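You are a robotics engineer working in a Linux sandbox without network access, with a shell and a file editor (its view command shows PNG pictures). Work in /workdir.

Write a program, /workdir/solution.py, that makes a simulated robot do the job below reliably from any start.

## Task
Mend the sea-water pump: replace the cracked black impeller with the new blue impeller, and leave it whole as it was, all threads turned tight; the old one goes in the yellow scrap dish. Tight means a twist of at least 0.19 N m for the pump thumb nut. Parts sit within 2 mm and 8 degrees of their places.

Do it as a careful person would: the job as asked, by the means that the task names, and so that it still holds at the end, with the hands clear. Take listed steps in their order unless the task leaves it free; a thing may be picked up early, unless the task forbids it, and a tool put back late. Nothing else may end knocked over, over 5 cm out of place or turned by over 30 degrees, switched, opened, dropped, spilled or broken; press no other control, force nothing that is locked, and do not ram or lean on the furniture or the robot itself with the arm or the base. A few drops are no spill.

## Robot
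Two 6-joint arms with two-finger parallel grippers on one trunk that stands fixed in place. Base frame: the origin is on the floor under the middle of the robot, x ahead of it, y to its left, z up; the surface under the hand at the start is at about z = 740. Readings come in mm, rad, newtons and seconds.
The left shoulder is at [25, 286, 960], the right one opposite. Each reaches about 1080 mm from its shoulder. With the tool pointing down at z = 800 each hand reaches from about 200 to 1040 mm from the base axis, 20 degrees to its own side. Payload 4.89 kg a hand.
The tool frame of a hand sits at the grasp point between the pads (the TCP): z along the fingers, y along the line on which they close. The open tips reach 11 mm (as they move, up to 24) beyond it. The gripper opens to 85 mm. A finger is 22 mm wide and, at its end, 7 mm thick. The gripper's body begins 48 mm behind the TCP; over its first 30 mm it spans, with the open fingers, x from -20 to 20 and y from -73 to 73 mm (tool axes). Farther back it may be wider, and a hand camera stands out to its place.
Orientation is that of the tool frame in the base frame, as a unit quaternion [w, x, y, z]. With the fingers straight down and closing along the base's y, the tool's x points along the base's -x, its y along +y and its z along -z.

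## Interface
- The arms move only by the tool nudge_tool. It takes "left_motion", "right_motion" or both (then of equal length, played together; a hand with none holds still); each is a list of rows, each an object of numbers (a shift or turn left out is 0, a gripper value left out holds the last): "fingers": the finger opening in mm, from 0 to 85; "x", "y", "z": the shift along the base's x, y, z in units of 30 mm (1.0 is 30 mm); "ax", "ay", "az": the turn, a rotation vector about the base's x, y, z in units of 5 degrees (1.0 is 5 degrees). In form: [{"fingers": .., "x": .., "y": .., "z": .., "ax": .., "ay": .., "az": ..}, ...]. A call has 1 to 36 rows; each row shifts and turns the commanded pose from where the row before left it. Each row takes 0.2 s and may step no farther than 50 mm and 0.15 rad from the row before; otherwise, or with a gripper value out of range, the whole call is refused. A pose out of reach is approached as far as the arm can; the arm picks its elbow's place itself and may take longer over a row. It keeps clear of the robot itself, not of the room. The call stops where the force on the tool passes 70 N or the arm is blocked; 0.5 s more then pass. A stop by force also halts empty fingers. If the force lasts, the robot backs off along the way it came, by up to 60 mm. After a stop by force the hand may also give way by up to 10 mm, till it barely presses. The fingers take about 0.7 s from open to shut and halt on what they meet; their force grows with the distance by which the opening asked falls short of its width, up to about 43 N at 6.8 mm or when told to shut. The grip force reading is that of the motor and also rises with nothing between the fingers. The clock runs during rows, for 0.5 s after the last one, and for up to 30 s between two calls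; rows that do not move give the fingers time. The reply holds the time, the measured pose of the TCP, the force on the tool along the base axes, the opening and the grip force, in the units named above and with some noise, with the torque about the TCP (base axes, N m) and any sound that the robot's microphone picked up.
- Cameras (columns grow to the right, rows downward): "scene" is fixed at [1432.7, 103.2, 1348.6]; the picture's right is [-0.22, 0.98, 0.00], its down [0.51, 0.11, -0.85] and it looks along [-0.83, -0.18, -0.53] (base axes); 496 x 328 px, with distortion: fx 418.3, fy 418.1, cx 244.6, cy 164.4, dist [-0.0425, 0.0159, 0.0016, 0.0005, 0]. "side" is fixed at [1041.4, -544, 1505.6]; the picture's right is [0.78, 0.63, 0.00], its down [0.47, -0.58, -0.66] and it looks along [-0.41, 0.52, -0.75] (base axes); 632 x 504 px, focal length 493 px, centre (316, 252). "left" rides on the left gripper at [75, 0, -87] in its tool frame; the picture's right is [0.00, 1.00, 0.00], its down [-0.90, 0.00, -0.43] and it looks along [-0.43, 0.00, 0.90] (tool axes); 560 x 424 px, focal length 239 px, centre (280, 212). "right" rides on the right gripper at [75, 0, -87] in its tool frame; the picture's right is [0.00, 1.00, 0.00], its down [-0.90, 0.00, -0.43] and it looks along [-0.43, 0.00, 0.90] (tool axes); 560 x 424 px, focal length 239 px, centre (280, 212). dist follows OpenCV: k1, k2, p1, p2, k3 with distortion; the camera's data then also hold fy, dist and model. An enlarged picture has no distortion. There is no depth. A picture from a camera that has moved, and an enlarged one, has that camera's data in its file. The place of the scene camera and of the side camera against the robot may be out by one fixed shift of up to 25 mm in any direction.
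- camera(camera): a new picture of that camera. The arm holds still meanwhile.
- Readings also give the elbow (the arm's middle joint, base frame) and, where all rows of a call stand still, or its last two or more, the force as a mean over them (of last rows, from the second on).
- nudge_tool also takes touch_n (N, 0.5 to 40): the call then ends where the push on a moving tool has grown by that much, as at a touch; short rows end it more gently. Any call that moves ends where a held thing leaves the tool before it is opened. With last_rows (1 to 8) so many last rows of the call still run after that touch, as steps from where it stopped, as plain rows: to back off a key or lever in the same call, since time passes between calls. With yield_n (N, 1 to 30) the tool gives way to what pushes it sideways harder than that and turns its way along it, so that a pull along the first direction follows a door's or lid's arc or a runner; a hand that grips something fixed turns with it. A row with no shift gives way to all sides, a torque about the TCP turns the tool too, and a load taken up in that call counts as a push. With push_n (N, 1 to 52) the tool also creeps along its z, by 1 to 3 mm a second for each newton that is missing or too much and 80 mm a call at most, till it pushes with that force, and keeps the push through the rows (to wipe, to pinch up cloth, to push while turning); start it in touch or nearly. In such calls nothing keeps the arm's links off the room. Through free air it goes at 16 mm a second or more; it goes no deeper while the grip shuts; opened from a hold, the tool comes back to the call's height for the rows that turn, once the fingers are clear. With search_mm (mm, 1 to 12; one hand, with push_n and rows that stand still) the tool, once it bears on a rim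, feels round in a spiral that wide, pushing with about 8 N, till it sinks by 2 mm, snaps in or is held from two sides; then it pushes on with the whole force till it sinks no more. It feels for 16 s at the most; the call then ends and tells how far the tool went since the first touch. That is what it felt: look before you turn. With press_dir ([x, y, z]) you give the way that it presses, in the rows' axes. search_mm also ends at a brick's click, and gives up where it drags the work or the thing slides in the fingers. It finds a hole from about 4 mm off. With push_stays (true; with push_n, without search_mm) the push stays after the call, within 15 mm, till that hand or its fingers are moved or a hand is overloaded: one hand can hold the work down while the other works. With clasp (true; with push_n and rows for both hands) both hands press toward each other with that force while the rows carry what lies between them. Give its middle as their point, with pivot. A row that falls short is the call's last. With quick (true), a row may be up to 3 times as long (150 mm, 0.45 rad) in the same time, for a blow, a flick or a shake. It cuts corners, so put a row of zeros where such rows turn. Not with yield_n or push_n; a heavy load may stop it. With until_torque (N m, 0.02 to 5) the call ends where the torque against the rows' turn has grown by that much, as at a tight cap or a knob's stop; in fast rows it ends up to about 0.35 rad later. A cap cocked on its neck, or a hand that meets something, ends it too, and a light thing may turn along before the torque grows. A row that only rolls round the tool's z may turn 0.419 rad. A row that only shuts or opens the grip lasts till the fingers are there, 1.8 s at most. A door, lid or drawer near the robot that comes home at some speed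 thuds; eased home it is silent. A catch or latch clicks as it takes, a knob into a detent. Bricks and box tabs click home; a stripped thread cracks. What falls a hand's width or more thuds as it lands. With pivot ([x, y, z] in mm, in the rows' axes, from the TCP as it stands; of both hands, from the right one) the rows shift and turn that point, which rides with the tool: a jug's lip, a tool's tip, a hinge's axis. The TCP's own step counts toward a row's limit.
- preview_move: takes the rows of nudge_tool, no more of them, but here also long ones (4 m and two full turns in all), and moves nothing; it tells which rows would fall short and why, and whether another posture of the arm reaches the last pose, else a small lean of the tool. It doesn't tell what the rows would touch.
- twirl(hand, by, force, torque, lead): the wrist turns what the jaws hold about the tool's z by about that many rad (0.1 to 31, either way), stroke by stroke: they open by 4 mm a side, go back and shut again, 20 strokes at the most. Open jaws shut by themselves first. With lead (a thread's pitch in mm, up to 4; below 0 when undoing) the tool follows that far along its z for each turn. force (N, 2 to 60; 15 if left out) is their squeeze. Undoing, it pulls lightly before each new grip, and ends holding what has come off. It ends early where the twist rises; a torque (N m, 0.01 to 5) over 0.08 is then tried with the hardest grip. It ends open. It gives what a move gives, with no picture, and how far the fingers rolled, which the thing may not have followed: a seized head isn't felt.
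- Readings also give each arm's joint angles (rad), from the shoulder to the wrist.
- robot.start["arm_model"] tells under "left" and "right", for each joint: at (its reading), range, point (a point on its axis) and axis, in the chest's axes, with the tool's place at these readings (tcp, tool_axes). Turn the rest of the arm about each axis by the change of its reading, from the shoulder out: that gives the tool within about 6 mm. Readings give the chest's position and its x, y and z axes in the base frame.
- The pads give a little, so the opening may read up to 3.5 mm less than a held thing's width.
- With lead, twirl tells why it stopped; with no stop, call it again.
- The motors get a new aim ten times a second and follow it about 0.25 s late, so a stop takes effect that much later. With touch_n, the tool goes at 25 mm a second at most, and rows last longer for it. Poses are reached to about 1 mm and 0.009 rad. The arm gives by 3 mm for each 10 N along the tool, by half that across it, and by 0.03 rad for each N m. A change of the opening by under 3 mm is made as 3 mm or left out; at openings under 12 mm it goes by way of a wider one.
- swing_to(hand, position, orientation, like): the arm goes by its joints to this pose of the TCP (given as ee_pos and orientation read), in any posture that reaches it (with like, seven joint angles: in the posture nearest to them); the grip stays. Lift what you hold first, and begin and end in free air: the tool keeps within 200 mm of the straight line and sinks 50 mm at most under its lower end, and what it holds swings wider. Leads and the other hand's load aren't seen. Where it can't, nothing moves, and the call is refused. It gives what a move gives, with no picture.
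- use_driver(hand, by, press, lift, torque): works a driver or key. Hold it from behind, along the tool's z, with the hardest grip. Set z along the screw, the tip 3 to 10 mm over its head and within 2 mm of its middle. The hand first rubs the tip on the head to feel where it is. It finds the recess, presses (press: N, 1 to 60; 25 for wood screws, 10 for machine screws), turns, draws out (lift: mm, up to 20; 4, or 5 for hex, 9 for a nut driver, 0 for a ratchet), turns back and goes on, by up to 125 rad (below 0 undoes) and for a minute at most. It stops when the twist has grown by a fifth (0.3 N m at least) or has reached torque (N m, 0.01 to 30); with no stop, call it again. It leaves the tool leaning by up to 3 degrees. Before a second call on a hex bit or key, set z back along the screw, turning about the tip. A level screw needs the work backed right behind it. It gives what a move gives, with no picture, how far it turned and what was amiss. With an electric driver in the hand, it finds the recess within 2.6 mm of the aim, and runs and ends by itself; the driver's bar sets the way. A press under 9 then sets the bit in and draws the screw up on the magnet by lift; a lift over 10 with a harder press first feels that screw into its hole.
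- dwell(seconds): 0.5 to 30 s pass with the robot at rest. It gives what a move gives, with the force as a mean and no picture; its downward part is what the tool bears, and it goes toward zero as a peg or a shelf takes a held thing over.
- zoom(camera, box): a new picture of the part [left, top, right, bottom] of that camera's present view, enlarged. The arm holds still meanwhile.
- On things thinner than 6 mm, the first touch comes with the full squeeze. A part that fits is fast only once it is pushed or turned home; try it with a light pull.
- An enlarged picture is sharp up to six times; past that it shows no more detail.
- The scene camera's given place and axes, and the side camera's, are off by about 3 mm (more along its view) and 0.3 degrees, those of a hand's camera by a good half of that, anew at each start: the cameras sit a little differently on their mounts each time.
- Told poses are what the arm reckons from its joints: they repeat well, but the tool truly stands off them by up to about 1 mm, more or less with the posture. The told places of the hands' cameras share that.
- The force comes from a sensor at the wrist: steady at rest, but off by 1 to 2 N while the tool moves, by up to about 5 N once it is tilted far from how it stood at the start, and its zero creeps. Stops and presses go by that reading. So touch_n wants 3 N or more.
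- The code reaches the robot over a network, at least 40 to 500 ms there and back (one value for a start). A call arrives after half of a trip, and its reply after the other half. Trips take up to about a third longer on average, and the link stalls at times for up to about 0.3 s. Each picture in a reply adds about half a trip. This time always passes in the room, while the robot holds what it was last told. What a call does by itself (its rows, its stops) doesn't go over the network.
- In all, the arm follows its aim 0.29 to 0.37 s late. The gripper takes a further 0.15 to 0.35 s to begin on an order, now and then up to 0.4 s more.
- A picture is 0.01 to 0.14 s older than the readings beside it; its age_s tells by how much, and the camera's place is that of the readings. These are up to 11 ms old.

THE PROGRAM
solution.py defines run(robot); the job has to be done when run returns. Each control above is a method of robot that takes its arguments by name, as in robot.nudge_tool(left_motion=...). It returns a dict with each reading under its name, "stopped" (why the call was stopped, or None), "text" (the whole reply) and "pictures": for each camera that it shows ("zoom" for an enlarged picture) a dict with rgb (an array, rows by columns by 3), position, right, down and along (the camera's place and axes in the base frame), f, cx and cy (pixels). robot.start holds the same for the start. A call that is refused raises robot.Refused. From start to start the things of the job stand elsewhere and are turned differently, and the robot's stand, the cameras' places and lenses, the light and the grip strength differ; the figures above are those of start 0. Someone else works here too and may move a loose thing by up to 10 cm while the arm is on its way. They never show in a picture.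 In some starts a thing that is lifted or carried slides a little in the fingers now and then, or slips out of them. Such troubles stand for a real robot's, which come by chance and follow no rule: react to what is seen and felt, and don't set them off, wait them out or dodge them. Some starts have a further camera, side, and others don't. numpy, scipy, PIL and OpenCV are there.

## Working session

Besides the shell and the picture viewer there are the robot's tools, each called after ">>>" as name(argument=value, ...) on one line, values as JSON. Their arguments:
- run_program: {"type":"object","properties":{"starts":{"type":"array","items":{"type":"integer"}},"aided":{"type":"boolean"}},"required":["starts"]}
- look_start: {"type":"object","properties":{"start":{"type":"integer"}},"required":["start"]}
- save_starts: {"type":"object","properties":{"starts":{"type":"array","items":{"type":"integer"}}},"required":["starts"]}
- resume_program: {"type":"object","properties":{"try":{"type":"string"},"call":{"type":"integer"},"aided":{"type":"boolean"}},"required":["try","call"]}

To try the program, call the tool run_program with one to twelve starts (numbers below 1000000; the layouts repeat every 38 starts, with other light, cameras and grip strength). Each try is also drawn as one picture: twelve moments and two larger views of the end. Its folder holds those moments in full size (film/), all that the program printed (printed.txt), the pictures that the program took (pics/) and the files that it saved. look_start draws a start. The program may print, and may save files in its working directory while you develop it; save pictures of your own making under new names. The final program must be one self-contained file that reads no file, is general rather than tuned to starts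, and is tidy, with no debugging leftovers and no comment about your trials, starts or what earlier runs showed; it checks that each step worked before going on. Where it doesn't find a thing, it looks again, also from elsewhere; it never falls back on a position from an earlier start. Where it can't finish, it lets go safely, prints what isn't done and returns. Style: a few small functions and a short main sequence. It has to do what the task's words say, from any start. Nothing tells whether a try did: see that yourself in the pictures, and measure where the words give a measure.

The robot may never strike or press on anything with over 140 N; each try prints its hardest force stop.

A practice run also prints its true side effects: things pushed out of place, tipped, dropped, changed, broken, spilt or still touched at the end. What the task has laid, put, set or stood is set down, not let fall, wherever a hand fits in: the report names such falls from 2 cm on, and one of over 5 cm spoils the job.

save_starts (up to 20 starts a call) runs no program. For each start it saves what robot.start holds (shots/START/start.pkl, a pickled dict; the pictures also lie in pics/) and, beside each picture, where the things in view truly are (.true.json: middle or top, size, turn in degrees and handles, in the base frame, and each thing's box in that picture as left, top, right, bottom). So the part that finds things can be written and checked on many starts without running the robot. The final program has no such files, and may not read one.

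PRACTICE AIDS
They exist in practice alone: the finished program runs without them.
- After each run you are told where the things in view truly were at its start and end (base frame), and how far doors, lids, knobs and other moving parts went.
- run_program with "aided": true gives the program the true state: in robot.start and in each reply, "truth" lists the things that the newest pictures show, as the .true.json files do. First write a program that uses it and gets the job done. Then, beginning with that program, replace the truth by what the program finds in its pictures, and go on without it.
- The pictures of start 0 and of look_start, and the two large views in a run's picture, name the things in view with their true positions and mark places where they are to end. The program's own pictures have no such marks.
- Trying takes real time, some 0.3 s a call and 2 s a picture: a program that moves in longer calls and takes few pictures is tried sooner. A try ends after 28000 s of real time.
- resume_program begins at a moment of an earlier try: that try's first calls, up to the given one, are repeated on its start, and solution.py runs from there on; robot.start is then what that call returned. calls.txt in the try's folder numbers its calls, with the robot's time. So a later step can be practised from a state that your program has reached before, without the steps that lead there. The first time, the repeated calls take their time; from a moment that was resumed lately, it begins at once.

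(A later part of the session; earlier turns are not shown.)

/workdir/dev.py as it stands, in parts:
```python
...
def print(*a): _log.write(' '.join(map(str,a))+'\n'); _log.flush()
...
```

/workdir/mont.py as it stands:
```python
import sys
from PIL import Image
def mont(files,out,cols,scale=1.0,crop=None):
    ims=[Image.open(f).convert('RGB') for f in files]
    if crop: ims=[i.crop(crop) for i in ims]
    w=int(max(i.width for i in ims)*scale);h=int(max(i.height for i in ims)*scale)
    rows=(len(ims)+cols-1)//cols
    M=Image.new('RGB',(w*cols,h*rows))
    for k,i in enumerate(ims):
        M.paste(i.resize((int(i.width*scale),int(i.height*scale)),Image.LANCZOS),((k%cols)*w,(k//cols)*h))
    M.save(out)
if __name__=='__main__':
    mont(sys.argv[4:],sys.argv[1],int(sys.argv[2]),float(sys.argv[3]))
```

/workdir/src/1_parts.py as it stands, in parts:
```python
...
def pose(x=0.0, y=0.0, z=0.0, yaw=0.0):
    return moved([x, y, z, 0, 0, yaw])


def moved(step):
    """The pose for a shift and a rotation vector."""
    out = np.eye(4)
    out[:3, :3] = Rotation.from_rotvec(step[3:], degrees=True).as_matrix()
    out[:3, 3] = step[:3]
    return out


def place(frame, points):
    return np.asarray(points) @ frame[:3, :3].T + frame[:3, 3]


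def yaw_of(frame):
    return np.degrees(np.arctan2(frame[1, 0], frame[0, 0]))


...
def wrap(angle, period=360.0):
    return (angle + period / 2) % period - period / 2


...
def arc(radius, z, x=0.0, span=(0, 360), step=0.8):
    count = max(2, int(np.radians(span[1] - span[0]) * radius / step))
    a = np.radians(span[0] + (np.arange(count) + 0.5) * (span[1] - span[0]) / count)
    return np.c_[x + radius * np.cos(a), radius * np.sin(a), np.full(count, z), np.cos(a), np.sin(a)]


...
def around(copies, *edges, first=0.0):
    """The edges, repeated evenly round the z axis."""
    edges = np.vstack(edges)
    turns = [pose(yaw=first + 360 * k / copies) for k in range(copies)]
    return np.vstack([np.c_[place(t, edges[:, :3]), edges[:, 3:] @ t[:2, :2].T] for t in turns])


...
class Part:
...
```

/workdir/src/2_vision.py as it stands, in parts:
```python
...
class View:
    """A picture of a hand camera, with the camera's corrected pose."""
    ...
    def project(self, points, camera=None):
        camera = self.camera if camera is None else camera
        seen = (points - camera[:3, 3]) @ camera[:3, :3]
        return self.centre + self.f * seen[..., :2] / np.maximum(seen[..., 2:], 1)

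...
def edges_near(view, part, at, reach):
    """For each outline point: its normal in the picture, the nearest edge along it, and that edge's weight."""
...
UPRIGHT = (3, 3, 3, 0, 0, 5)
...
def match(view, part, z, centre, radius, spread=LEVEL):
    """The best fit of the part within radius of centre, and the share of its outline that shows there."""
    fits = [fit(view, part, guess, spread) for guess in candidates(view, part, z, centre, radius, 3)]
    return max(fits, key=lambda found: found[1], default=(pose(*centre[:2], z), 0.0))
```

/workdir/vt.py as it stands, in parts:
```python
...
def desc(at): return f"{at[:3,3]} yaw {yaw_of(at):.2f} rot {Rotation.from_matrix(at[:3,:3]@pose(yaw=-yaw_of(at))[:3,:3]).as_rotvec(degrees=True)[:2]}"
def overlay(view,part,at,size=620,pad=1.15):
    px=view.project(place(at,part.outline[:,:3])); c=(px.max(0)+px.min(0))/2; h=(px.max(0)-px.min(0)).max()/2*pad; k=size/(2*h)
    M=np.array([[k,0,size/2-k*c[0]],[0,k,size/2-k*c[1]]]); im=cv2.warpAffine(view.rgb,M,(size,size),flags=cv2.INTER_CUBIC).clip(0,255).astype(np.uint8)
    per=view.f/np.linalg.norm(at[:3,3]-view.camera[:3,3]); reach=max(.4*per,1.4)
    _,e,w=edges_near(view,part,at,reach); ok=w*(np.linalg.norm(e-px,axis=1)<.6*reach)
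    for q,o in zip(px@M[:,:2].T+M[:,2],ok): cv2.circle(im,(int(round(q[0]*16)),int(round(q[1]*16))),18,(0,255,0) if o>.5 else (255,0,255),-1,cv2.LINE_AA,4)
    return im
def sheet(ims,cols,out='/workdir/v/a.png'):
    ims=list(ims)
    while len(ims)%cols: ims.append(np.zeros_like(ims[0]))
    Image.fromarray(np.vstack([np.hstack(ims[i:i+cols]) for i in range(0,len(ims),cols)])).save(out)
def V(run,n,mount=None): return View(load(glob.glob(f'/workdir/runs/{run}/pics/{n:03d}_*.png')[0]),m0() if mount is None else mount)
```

View /workdir/v/a.png

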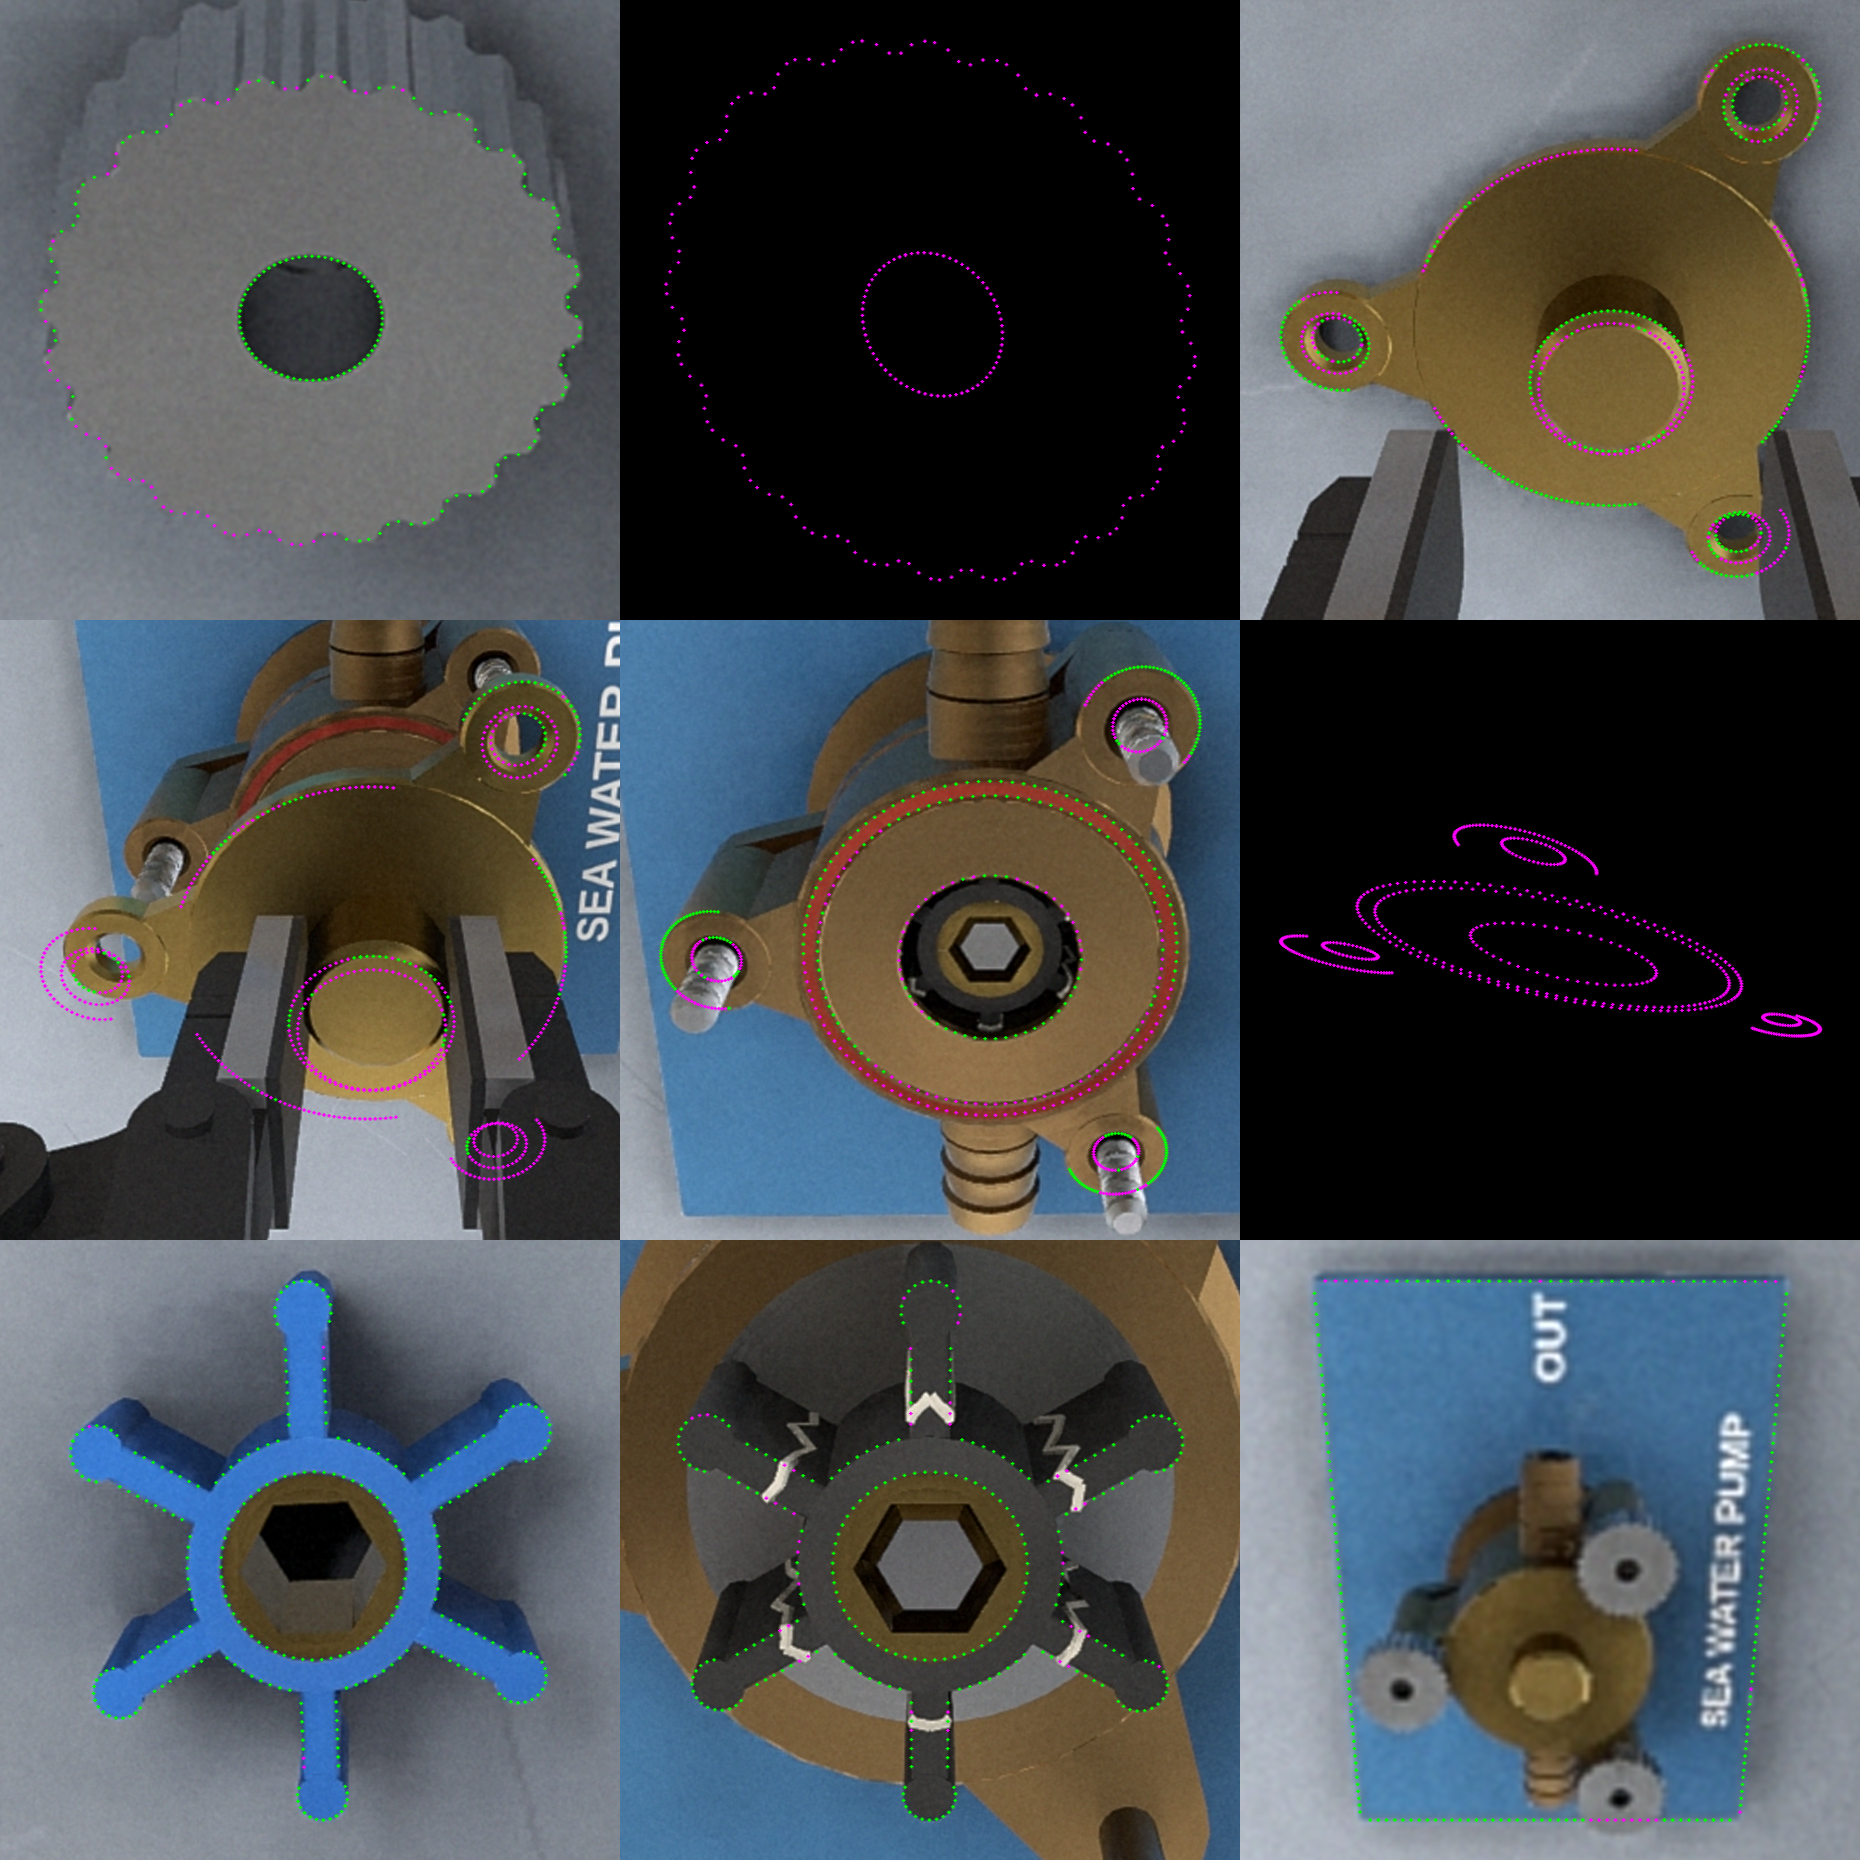

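```bash
cd /workdir && cat > g3.py <<'EOF'
from vt import *
def crop(run,n,box,size=(930,704)):
    f=glob.glob(f'/workdir/runs/{run}/pics/{n:03d}_*.png')[0]; return np.array(Image.open(f).convert('RGB').crop(box).resize(size,Image.BICUBIC))
sheet([crop('007_start0',127,(80,20,440,292)),crop('007_start0',135,(80,30,440,302)),crop('008_start0',158,(80,40,460,328)),crop('008_start0',165,(80,40,460,328))],2)
for run,n in (('007_start0',127),('007_start0',124),('007_start0',121),('008_start0',158),('008_start0',153),('008_start0',165),('012_start0',227),('012_start0',241),('012_start0',249),('012_start0',260),('012_start0',268),('007_start0',35),('007_start0',38),('007_start0',141),('007_start0',144)):
    v=V(run,n); print(run,n,v.camera[:3,3],v.f, place(v.camera,[0,0,0])+ v.camera[:3,:3]@np.array([0,75*.9027-87.4*.4303,75*.4303+87.4*.9027]))
EOF
python3 g3.py
```

```text
007_start0 127 [721.95 -94.98 968.25] 524.3 [796.89 -94.76 880.8 ]
007_start0 124 [722.15 -94.88 939.65] 523.7 [797.1  -94.6  852.21]
007_start0 121 [722.55 -94.48 976.25] 652.5 [797.48 -94.29 888.78]
008_start0 158 [ 722.15 -103.49  954.05] 420.4 [ 797.12 -104.    866.61]
008_start0 153 [ 721.85 -103.19  905.25] 423.4 [ 796.86 -103.49  817.86]
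008_start0 165 [692.05  25.81 904.65] 580.1 [767.07  25.46 817.26]
012_start0 227 [ 723.35 -103.89  954.45] 430.4 [ 798.18 -104.18  866.9 ]
012_start0 241 [ 722.75 -103.39  965.95] 633.9 [ 797.6  -103.53  878.42]
012_start0 249 [722.95 -93.79 965.75] 517.0 [797.57 -93.97 878.03]
012_start0 260 [723.35 -93.79 975.85] 667.2 [798.   -93.96 888.15]
012_start0 268 [688.25 -74.28 966.35] 1038.3 [763.22 -74.18 878.93]
007_start0 35 [836.14 -79.24 948.75] 1195.2 [761.4  -75.46 861.22]
007_start0 38 [ 762.67 -148.55  964.45] 1172.8 [762.06 -73.71 876.91]
007_start0 141 [767.05 -94.38 946.55] 776.4 [841.81 -94.33 858.95]
007_start0 144 [ 795.48 -168.95  966.15] 582.1 [795.33 -94.1  878.61]
```

View /workdir/v/a.png

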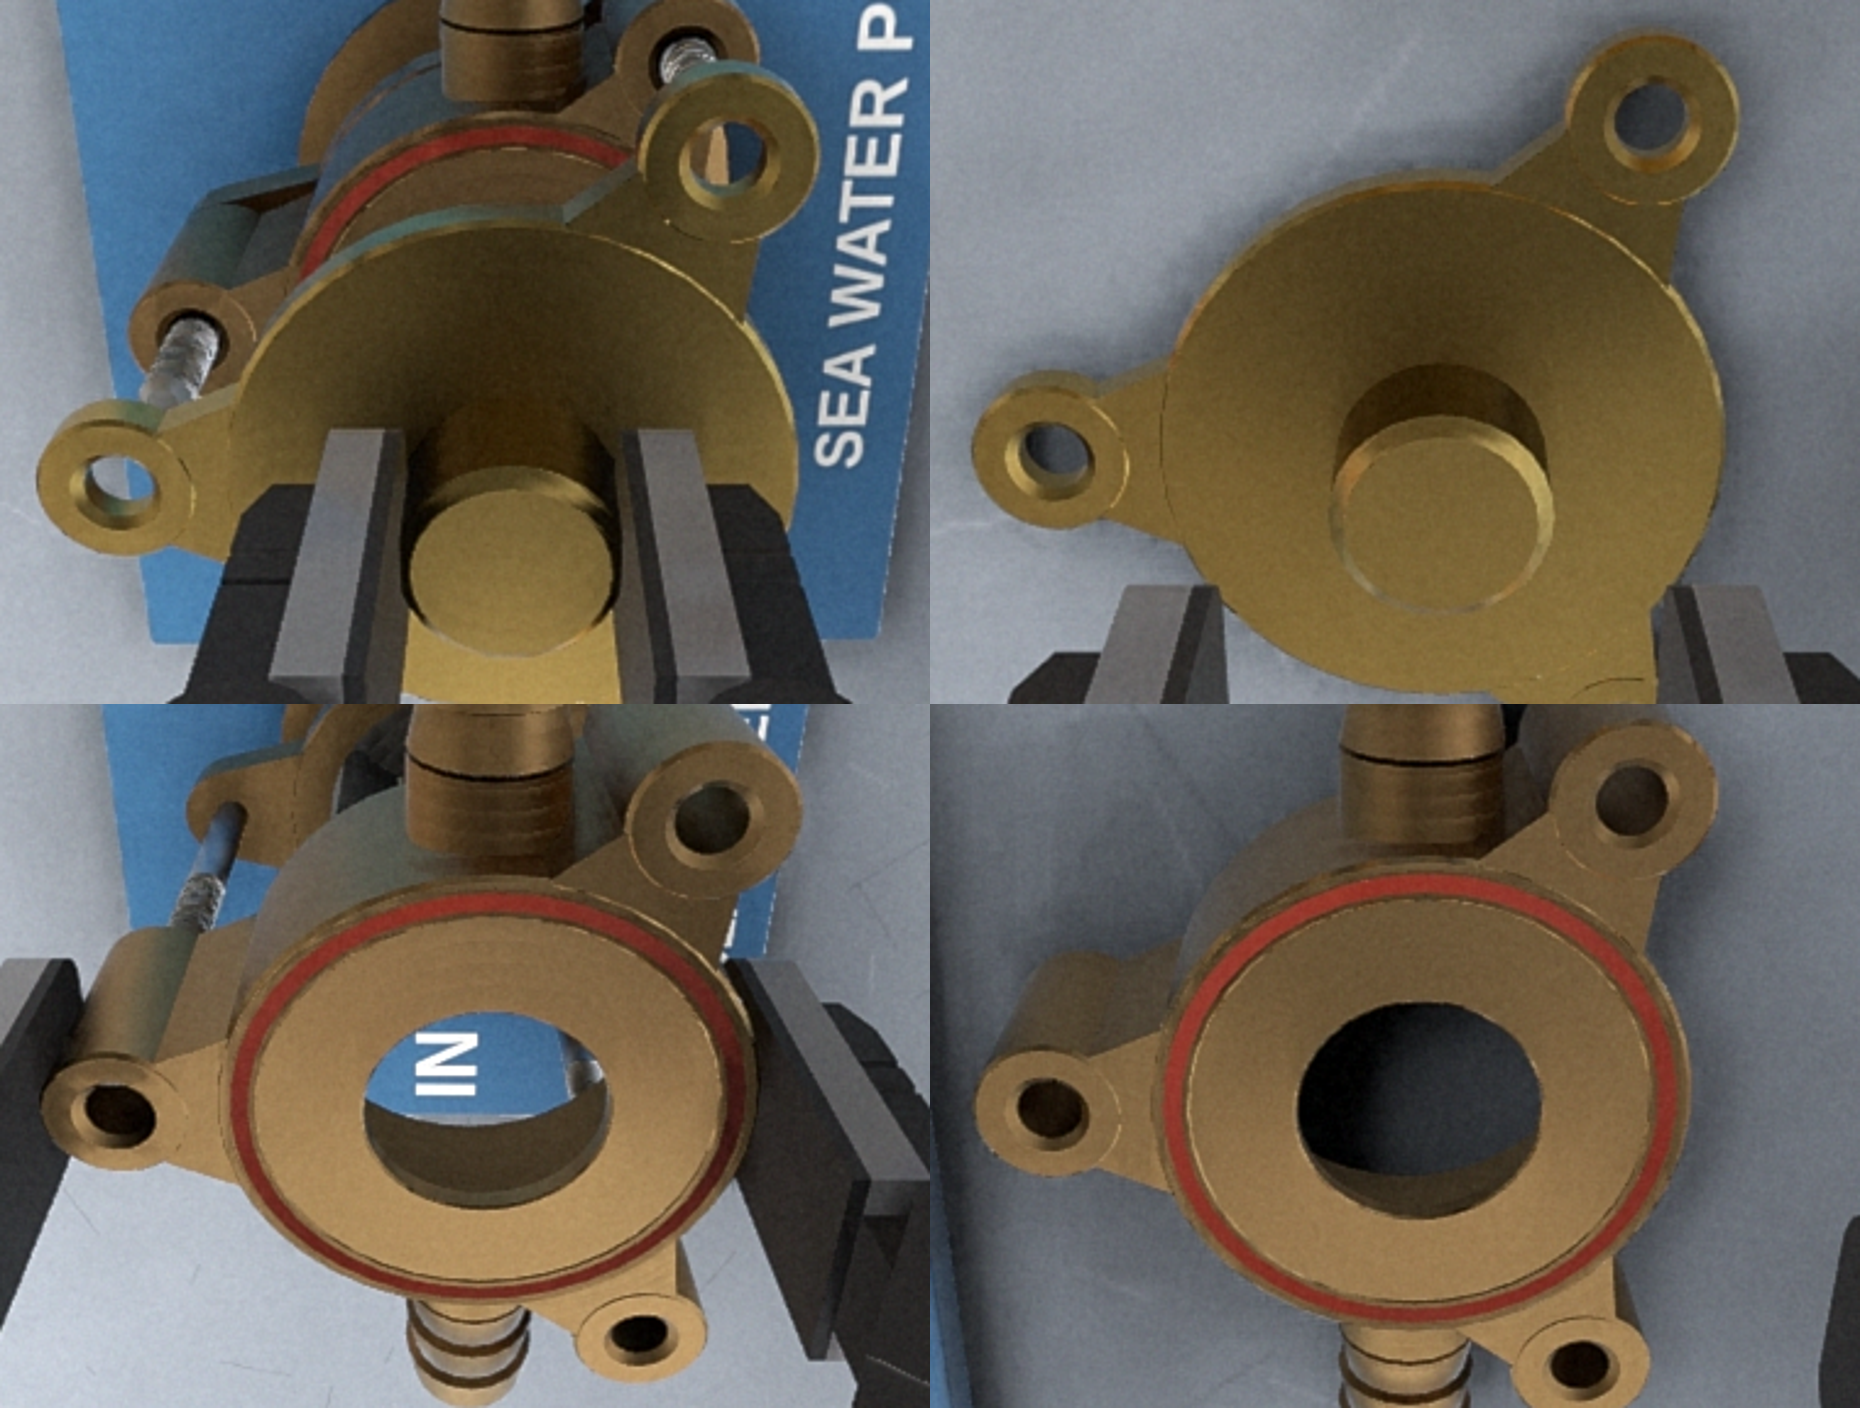

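```bash
cd /workdir && cat > g4.py <<'EOF'
from vt import *
def tune(kind,feats,pics,face):
    def build(P):
        es=[]
        for (nm,x,span,cop),(r,z) in zip(feats,P):
            base=arc(r0[nm],0,0,span); a=base[:,3:]
            e=np.c_[x+r*a[:,0],r*a[:,1],np.full(len(a),z),a]
            es.append(around(cop,e,first=30))
        return es
    r0={f[0]:p[0] for f,p in zip(feats,kind)}
    P=np.array(kind,float); P0=P.copy()
    part=Part('x',np.vstack(build(P)),face,120,50)
    views=[V(r,n) for r,n,z,c in pics]
    ats=[match(v,part,z,c,10,UPRIGHT)[0] for v,(r,n,z,c) in zip(views,pics)]
    for it,rc in enumerate((.7,.6,.5,.4,.4,.35,.35,.35)):
        part.outline=np.vstack(build(P)); E=[]
        for v,at in zip(views,ats):
            per=v.f/np.linalg.norm(at[:3,3]-v.camera[:3,3]); reach=max(rc*per,1.4); E.append((reach,*edges_near(v,part,at,reach)))
        def res(x):
            Q=x[:P.size].reshape(P.shape); o=np.vstack(build(Q))[:,:3]; out=[(Q-P0).ravel()/np.tile([1,.7],len(P)),[(Q[0,1]-P0[0,1])*50]]
            for k,(v,at,(reach,nn,e,w)) in enumerate(zip(views,ats,E)):
                s=x[P.size+6*k:][:6]; out+=[((v.project(place(at@moved(s),o))-e)*nn).sum(1)*w/(.3*reach),s/[3,3,3,.1,.1,3]]
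            return np.concatenate(out)
        x=least_squares(res,np.r_[P.ravel(),np.zeros(6*len(ats))],loss='cauchy',max_nfev=10).x
        P=x[:P.size].reshape(P.shape); ats=[at@moved(x[P.size+6*k:][:6]) for k,at in enumerate(ats)]
    part.outline=np.vstack(build(P)); ids=np.concatenate([[i]*len(e) for i,e in enumerate(build(P))]); S=[]
    for v,at,pc in zip(views,ats,pics):
        per=v.f/np.linalg.norm(at[:3,3]-v.camera[:3,3]); reach=max(.35*per,1.4); nn,e,w=edges_near(v,part,at,reach)
        ok=w*(np.linalg.norm(e-v.project(place(at,part.outline[:,:3])),axis=1)<.6*reach); S.append([ok[ids==i].mean() for i in range(len(P))]); print(pc[:2],desc(at))
    for f,p,s in zip(feats,P,np.array(S).T): print(f[0],p,s)
    return [overlay(v,part,at) for v,at in zip(views,ats)]
F=(0,360)
ims=tune([(4.8,5),(9.5,19),(10.7,17.8),(7.9,4.5),(3.5,3.7),(28,4.5)],[('sink',39,F,3),('knobtop',0,F,1),('knob',0,F,1),('ear',39,(-100,100),3),('hole',39,F,3),('disc',0,(20,100),3)],
  [('007_start0',127,849,(795,-95)),('007_start0',135,749,(625,-100)),('012_start0',249,846,(796,-94)),('007_start0',121,821,(795,-95)),('012_start0',260,821,(795,-95)),('007_start0',124,821,(795,-95))],5)[:3]
ims+=tune([(13.3,26),(24.6,26),(26.5,26),(7.9,25.7),(4.8,26),(3.5,24.7),(28,25.5)],[('win',0,F,1),('rin',0,F,1),('rout',0,F,1),('ear',39,(-100,100),3),('sink',39,F,3),('hole',39,F,3),('body',0,(20,100),3)],
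  [('008_start0',158,844,(795,-95)),('008_start0',165,749,(765,35)),('012_start0',227,844,(796,-94)),('007_start0',139,795,(795,-95)),('007_start0',141,795,(795,-95)),('007_start0',144,795,(795,-95)),('012_start0',241,795,(795,-95))],26)[:3]
sheet(ims,3)
EOF
time python3 g4.py
```

```text
('007_start0', 127) [795.03 -95.09 849.77] yaw 120.01 rot [-0.01  0.07]
('007_start0', 135) [625.16 -99.69 748.93] yaw 0.04 rot [ 0.11 -0.03]
('012_start0', 249) [795.98 -94.35 846.66] yaw 120.09 rot [0.08 0.1 ]
('007_start0', 121) [795.39 -94.45 821.35] yaw 0.00 rot [ 0.15 -0.09]
('012_start0', 260) [796.32 -94.23 820.97] yaw 0.02 rot [ 0.24 -0.16]
('007_start0', 124) [795.18 -94.88 821.36] yaw 119.99 rot [ 0.17 -0.02]
sink [4.47 5.  ] [0.48 0.71 0.53 0.56 0.48 0.46]
knobtop [ 8.98 18.82] [0.8  0.71 0.79 0.7  0.73 0.7 ]
knob [10.52 17.33] [0.54 0.8  0.52 0.8  0.82 0.59]
ear [7.98 4.38] [0.62 0.73 0.6  0.62 0.67 0.56]
hole [3.41 3.9 ] [0.53 0.67 0.55 0.12 0.43 0.2 ]
disc [27.85  5.06] [0.52 0.75 0.51 0.5  0.59 0.46]
('008_start0', 158) [795.77 -95.26 843.4 ] yaw 0.02 rot [-0.16 -0.17]
('008_start0', 165) [765.81  34.34 748.44] yaw 0.07 rot [ 0.11 -0.04]
('012_start0', 227) [797.1  -95.35 843.21] yaw -0.03 rot [-0.06 -0.22]
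('007_start0', 139) [794.16 -94.85 794.75] yaw 0.15 rot [-0.73  2.28]
('007_start0', 141) [795.48 -94.42 794.81] yaw 120.06 rot [0.3 0.1]
('007_start0', 144) [795.46 -94.94 794.87] yaw -0.02 rot [-0.38 -0.04]
('012_start0', 241) [795.93 -94.62 794.58] yaw 0.10 rot [0.27 0.03]
win [12.88 26.  ] [0.4  0.78 0.55 0.59 0.88 0.86 0.83]
rin [24.92 26.34] [0.72 0.64 0.71 0.75 0.96 0.68 0.77]
rout [26.8  26.36] [0.93 0.92 0.9  0.52 0.97 0.72 0.9 ]
ear [ 8.01 25.73] [0.75 0.68 0.74 0.59 0.34 0.75 0.78]
sink [ 4.41 26.45] [0.75 0.6  0.78 0.48 0.52 0.65 0.64]
hole [ 3.38 25.2 ] [0.81 0.93 0.84 0.09 0.25 0.26 0.17]
body [28.49 25.64] [0.67 0.76 0.57 0.58 0.71 0.86 0.91]
real	0m15.471s
user	0m24.079s
sys	0m0.164s
```

View /workdir/v/a.png

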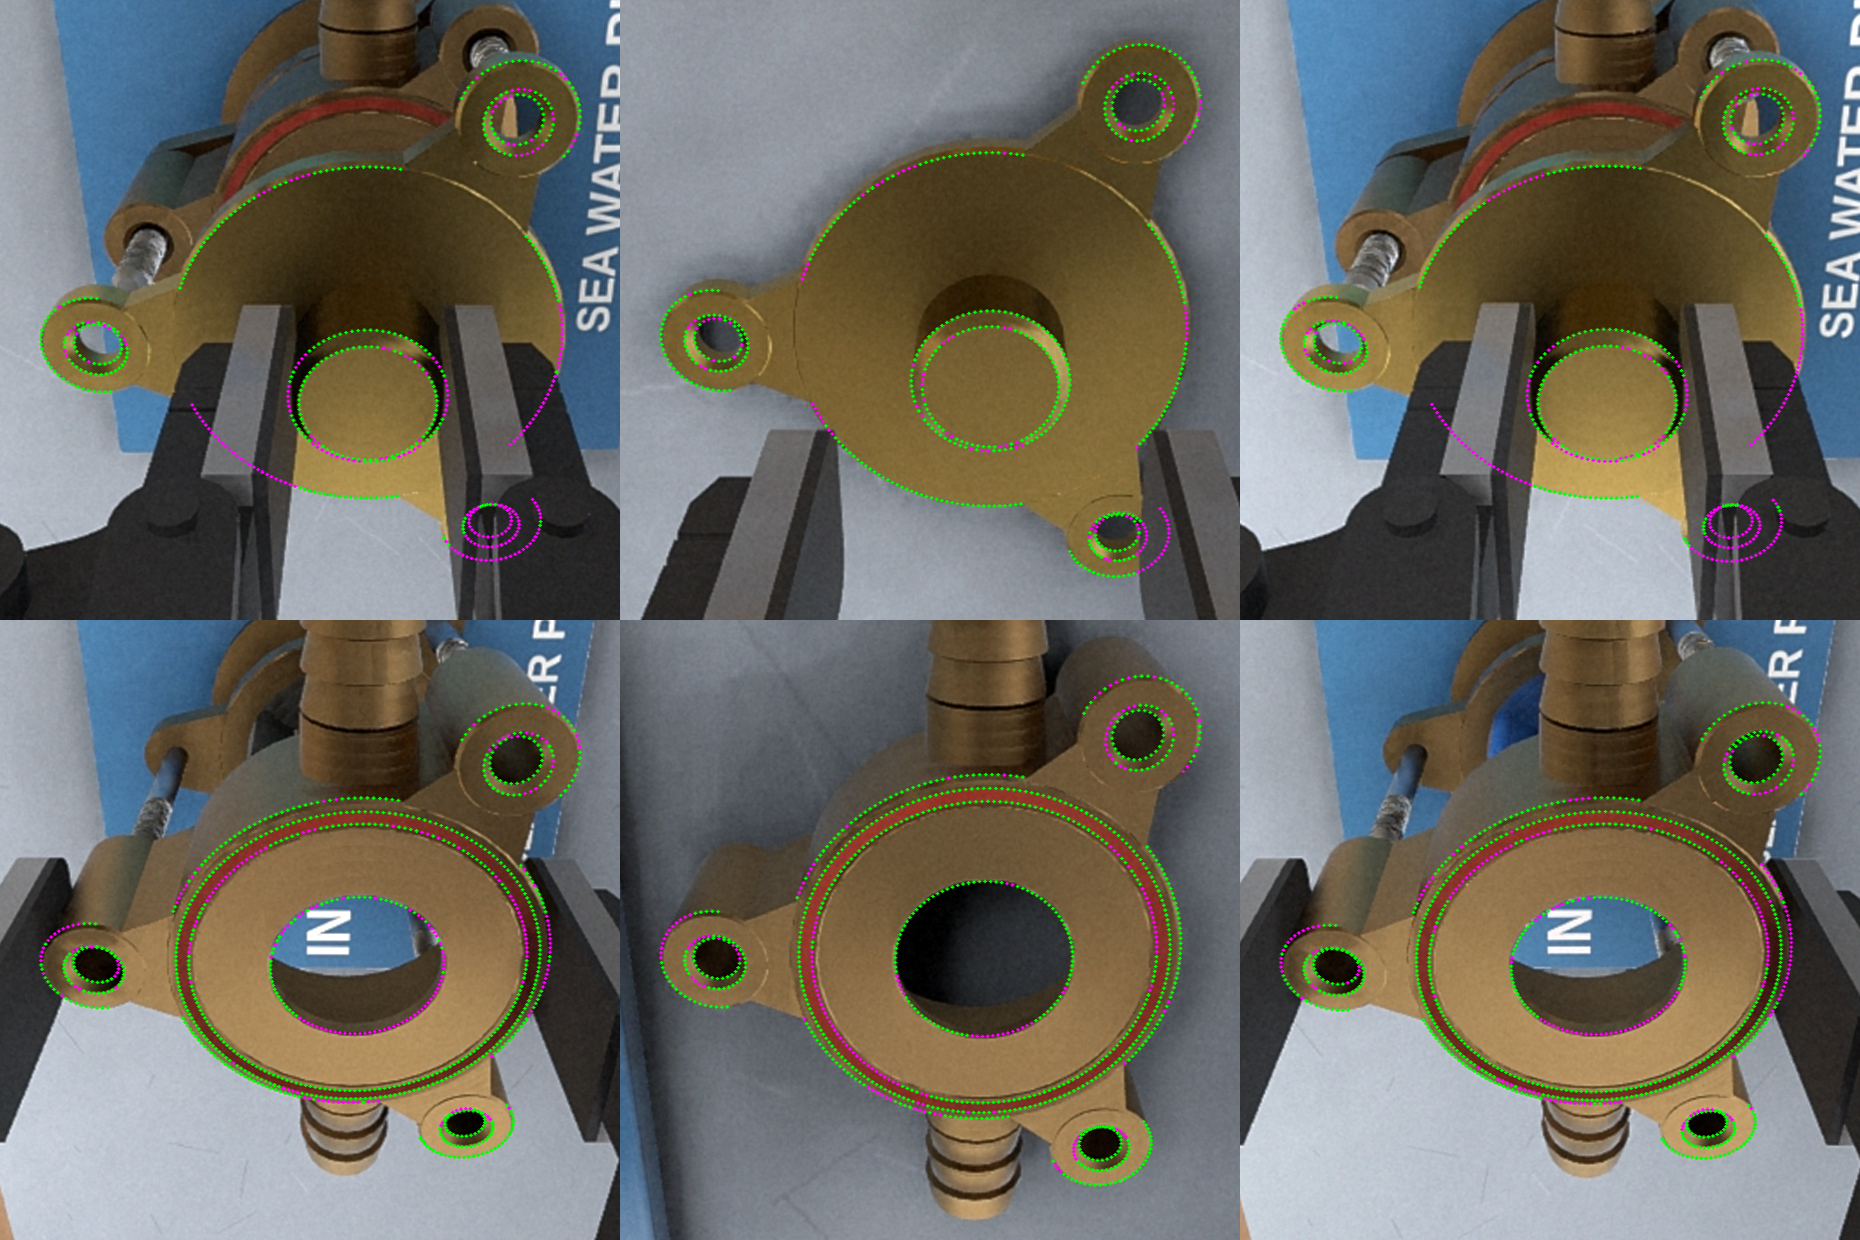

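```bash
cd /workdir && tail -32 runs/013_start0/log.txt | cut -c1-190; cat > g5.py <<'EOF'
from vt import *
import pickle
# finger outline as seen in a picture with a held nut: rectify planes x=+11 (pad side) to measure the link
v=V('008_start0',171); print(v.camera[:3,3])
Image.open(glob.glob('runs/007_start0/pics/000_side.png')[0]).save('v/b.png')
EOF
ls runs/013_start0/film; python3 mont.py v/a.png 2 1.5 runs/012_start0/pics/249_zoom.png runs/007_start0/pics/002_right.png
```

```text
-1.002 0.03 [1.2, -1.3, 4.8] 32.8 None [] [-152.0]
-0.7 0.04 [-0.3, -2.8, 5.3] 32.3 None [] [-152.0]
-0.394 0.04 [2.5, -1.7, 4.6] 32.9 None [] [-152.0]
-0.098 0.05 [0.0, -2.5, 5.5] 32.9 None [] [-152.0]
      nut [([761.0, -76.0, 833.0], -152.0, 0)]
0.206 0.04 [-0.5, -2.0, 5.5] 32.8 None [] [-152.0]
0.499 0.07 [-1.7, -2.1, 6.2] 34.6 None [] [-152.0]
      nut [([762.0, -76.0, 833.0], -152.0, 0)]
grip       t=583.5 p=[760.7, -75.6, 865.6] e=[ -0.41  -0.5  -12.06] F=[0.1, 0.4, 0.7] T=[-0.06, 0.01, 0.02] w=30.9 g=0.0 j6=0.499 stop=None 
go         t=584.6 p=[761.7, -75.2, 893.2] e=[ -0.41  -0.5  -12.06] F=[-0.1, -0.5, 0.0] T=[0.06, -0.01, 0.02] w=30.9 g=0.1 j6=0.499 stop=None 
roll       t=585.7 p=[761.9, -75.5, 893.2] e=[ 0.   -0.34 -0.11] F=[-0.3, 0.1, 0.0] T=[-0.02, -0.04, 0.01] w=30.9 g=0.0 j6=0.288 stop=None 
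go         t=586.8 p=[795.8, -94.3, 879.3] e=[ 0.46 -0.23 -0.12] F=[0.1, 0.2, 1.0] T=[-0.02, 0.02, 0.01] w=30.9 g=0.1 j6=0.25 stop=None 
go         t=587.9 p=[796.1, -94.3, 852.1] e=[ 0.46 -0.23 -0.23] F=[0.1, 0.2, 1.1] T=[-0.03, 0.02, 0.02] w=30.9 g=0.1 j6=0.25 stop=None 
grip       t=589.5 p=[796.1, -94.3, 852.1] e=[ 0.46 -0.34 -0.23] F=[0.1, -0.3, 0.5] T=[0.02, -0.03, 0.0] w=20.8 g=43.4 j6=0.25 stop=None 
drag       t=591.4 p=[795.8, -94.3, 852.1] e=[ 0.35 -0.92 -0.23] F=[11.6, 1.3, 0.4] T=[-0.07, -0.29, 0.03] w=20.8 g=42.7 j6=0.251 stop=None 
drag       t=593.3 p=[795.0, -94.3, 852.2] e=[ 0.58 -1.83 -0.24] F=[26.3, 2.9, 0.4] T=[0.03, -0.49, 0.01] w=20.8 g=42.8 j6=0.253 stop=None 
drag       t=595.2 p=[789.3, -94.2, 852.5] e=[ 0.46 -1.83 -0.24] F=[27.5, 2.5, 0.6] T=[-0.06, -0.41, 0.01] w=20.8 g=43.0 j6=0.257 stop=None 
drag       t=597.0 p=[783.9, -94.2, 852.7] e=[ 0.46 -1.72 -0.24] F=[25.3, 2.9, -0.4] T=[-0.08, -0.5, 0.01] w=20.8 g=42.5 j6=0.258 stop=None 
drag       t=598.9 p=[778.9, -94.3, 852.4] e=[ 0.46 -1.72 -0.24] F=[25.1, 2.3, 0.1] T=[0.02, -0.46, 0.01] w=20.8 g=42.9 j6=0.258 stop=None 
drag       t=600.8 p=[773.2, -94.6, 852.7] e=[ 0.46 -1.72 -0.24] F=[23.8, 1.5, 0.5] T=[-0.05, -0.39, 0.05] w=20.8 g=42.6 j6=0.26 stop=None 
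      {'name': 'pump cover', 'centre': [778.0, -104.0, 831.0], 'size': [83.0, 76.0, 19.0], 'yaw': -179.0, 'tilt': 1, 'foot_top_z': [821.0, 841.0]}
      {'name': 'pump pedestal', 'centre': [778.0, -95.0, 793.0], 'size': [190.0, 140.0, 88.0], 'yaw': -179.0, 'tilt': 0, 'foot_top_z': [749.0, 837.0]}
drag       t=604.5 p=[787.3, -93.8, 851.6] e=[-0.12  1.26 -0.12] F=[-25.9, -3.8, 5.1] T=[-0.14, 0.44, 0.01] w=20.8 g=42.6 j6=0.253 stop=None 
lift       t=606.1 p=[787.4, -93.8, 851.6] e=[-0.12  1.26 -0.12] F=[-23.1, -2.1, -0.6] T=[-0.17, 0.37, 0.03] w=20.8 g=42.5 j6=0.253 stop=None 
lift       t=607.8 p=[787.5, -93.8, 851.7] e=[-0.12  1.26 -0.23] F=[-22.1, -1.9, -6.1] T=[-0.16, 0.31, 0.0] w=20.8 g=42.3 j6=0.253 stop=None 
lift       t=609.5 p=[787.7, -93.8, 851.7] e=[-0.12  1.15 -0.23] F=[-20.5, -1.3, -12.2] T=[-0.12, 0.21, 0.01] w=20.8 g=43.1 j6=0.255 stop=None 
lift       t=611.1 p=[790.1, -93.8, 851.8] e=[-0.    0.92 -0.23] F=[-12.9, -1.7, -18.1] T=[-0.01, 0.04, 0.01] w=20.8 g=43.4 j6=0.255 stop=None 
      {'name': 'pump cover', 'centre': [781.0, -104.0, 831.0], 'size': [83.0, 76.0, 19.0], 'yaw': -179.0, 'tilt': 1, 'foot_top_z': [821.0, 841.0]}
      {'name': 'pump pedestal', 'centre': [781.0, -95.0, 793.0], 'size': [190.0, 140.0, 88.0], 'yaw': -179.0, 'tilt': 0, 'foot_top_z': [749.0, 837.0]}
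go         t=613.8 p=[790.2, -93.8, 851.8] e=[-0.    1.03 -0.23] F=[-17.6, -3.5, 4.2] T=[-0.15, 0.36, 0.02] w=20.8 g=42.7 j6=0.253 stop=None 
grip       t=615.6 p=[790.1, -93.9, 851.8] e=[-0.    1.03 -0.23] F=[0.0, 0.3, 0.4] T=[-0.03, 0.01, 0.01] w=30.9 g=0.0 j6=0.253 stop=None 
go         t=616.7 p=[796.2, -93.8, 892.3] e=[ 0.23  0.   -0.23] F=[-0.1, 0.0, -0.2] T=[0.0, -0.01, 0.01] w=30.9 g=0.0 j6=0.251 stop=None 
00_379s.png
01_399s.png
02_421s.png
03_421s.png
04_443s.png
05_473s.png
06_500s.png
07_528s.png
08_557s.png
09_557s.png
10_587s.png
11_617s.png
```

View /workdir/v/a.png

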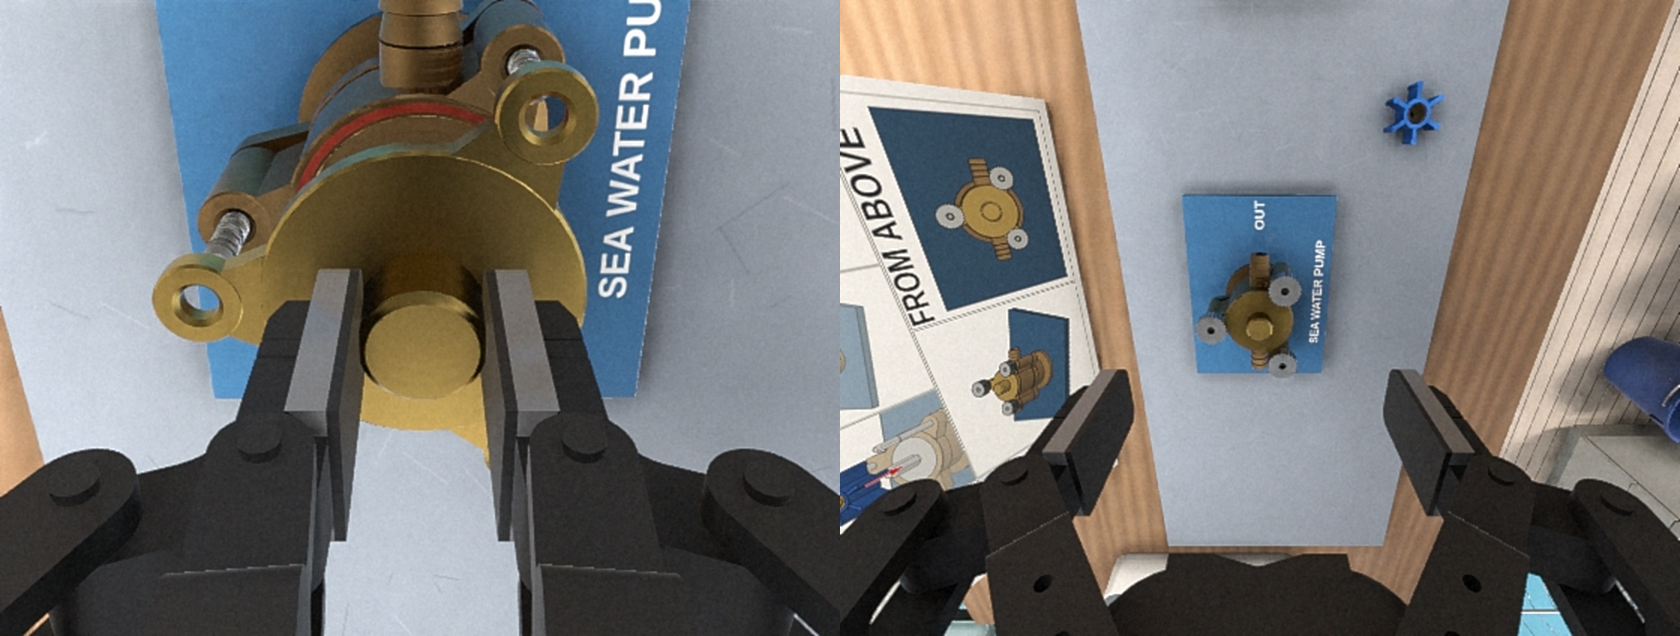

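```bash
cd /workdir && cat > src/3_arm.py <<'EOF'

# ---------------------------------------------------------------- the arm

FLIP = moved([0, 0, 0, 0, 180, 0])      # from the tool's frame to the hand's, whose z points up
WRIST_RANGE = 160
WRIST_OFFSET = 133                      # of the wrist from the plane of the arm, inwards


class Arm:
    """One arm, used with the fingers pointing down."""

    def __init__(self, robot, side):
        self.robot, self.side = robot, side
        self.reply = dict(robot.start)
        self.base = np.array(robot.start["arm_model"][side]["point"][0][:2])
        self.mount = np.eye(4)          # correction to the camera's told pose
        self.aim = self.hand

    def read(self, name):
        return self.reply[f"{self.side}_{name}"]

    @property
    def hand(self):
        tool = pose(*self.read("ee_pos"))
        tool[:3, :3] = Rotation.from_quat(np.roll(self.read("orientation"), -1)).as_matrix()
        return tool @ FLIP

    def distance(self, points):
        return np.linalg.norm(np.asarray(points)[..., :2] - self.base, axis=-1)

    def heading(self, at):
        """The hand's yaw at this place with the wrist in the middle of its range."""
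        x, y = at[:2, 3] - self.base
        return np.degrees(np.arctan2(y, x) + np.sign(self.base[1]) * np.arcsin(WRIST_OFFSET / np.hypot(x, y)))

    def play(self, rows, **options):
        """Run the rows; gives the reason if they were stopped."""
        for first in range(0, len(rows), 36):
            self.reply.update(self.robot.nudge_tool(**{f"{self.side}_motion": rows[first:first + 36]}, **options))
            if self.reply["stopped"] or "out of reach" in self.reply["text"]:
                self.aim = self.hand
                return self.reply["stopped"] or "out of reach"
        return None

    def move(self, target, step=45, fingers=None, rest=0, **options):
        """Go straight to the target; a large turn is made first, on the spot."""
        start, end = (self.heading(at) + wrap(yaw_of(at) - self.heading(at)) for at in (self.aim, target))
        turn = end - start if abs(end - start) > 25 else 0
        shift = target[:3, 3] - self.aim[:3, 3]
        rest_of_turn = Rotation.from_matrix((target @ (pose(yaw=turn) @ self.aim).T)[:3, :3] if False else
                                            target[:3, :3] @ (pose(yaw=turn) @ self.aim)[:3, :3].T).as_rotvec(degrees=True)
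        count = int(max(np.linalg.norm(shift) / step, np.linalg.norm(rest_of_turn) / 8)) + 1
        row = dict(zip(("x", "y", "z", "ax", "ay", "az"), (np.r_[shift / 30, rest_of_turn / 5] / count).tolist()))
        rows = roll(turn) + [row] * count + [{}] * rest
        if fingers is not None:
            rows[0] = {**rows[0], "fingers": fingers}
        self.aim = target
        return self.play(rows, **options)

    def grip(self, opening):
        self.play([{"fingers": opening}])

    def look(self, points=None):
        """A picture of the hand's camera, enlarged to these points if any are given."""
        if points is None:
            self.reply.update(self.robot.camera(camera=self.side))
            return View(self.reply["pictures"][self.side], self.mount)


def roll(angle, step=23.5):
    count = int(np.ceil(abs(angle) / step))
    return [{"az": float(angle / count / 5)} for _ in range(count)]

EOF
cat > e.py <<'EOF'
_log=open('log.txt','w')
def print(*a): _log.write(' '.join(map(str,a))+'\n'); _log.flush()
np.set_printoptions(precision=2,suppress=True,linewidth=200)
def run(robot):
    A=Arm(robot,'right'); rng=np.random.default_rng(1)
    A.move(pose(550,-200,1050))
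    def err(t):
        d=np.linalg.inv(t)@A.hand; return np.r_[d[:3,3],Rotation.from_matrix(d[:3,:3]).as_rotvec(degrees=True)]
    for k in range(16):
        T=pose(620+rng.uniform(-30,30),-60+rng.uniform(-30,30),830,rng.uniform(-3,3)); out=[]
        A.move(pose(*rng.uniform(-40,40,2),60)@T); 
        if k<5:
            v=A.look(); print('mount',(np.linalg.inv(A.hand)@v.told)[:3].ravel().round(4).tolist())
        for h,st in ((25,45),(12,45),(6,45),(0,2)):
            if k%2: A.aim=A.hand
            A.move(pose(z=h)@T,step=st,**({'touch_n':5} if h==0 else {})); out.append(err(pose(z=h)@T))
        print('sync' if k%2 else 'open',*out)
        A.aim=A.hand
EOF
cat src/1_parts.py src/2_vision.py src/3_arm.py e.py > solution.py
```

```text
(no output)
```

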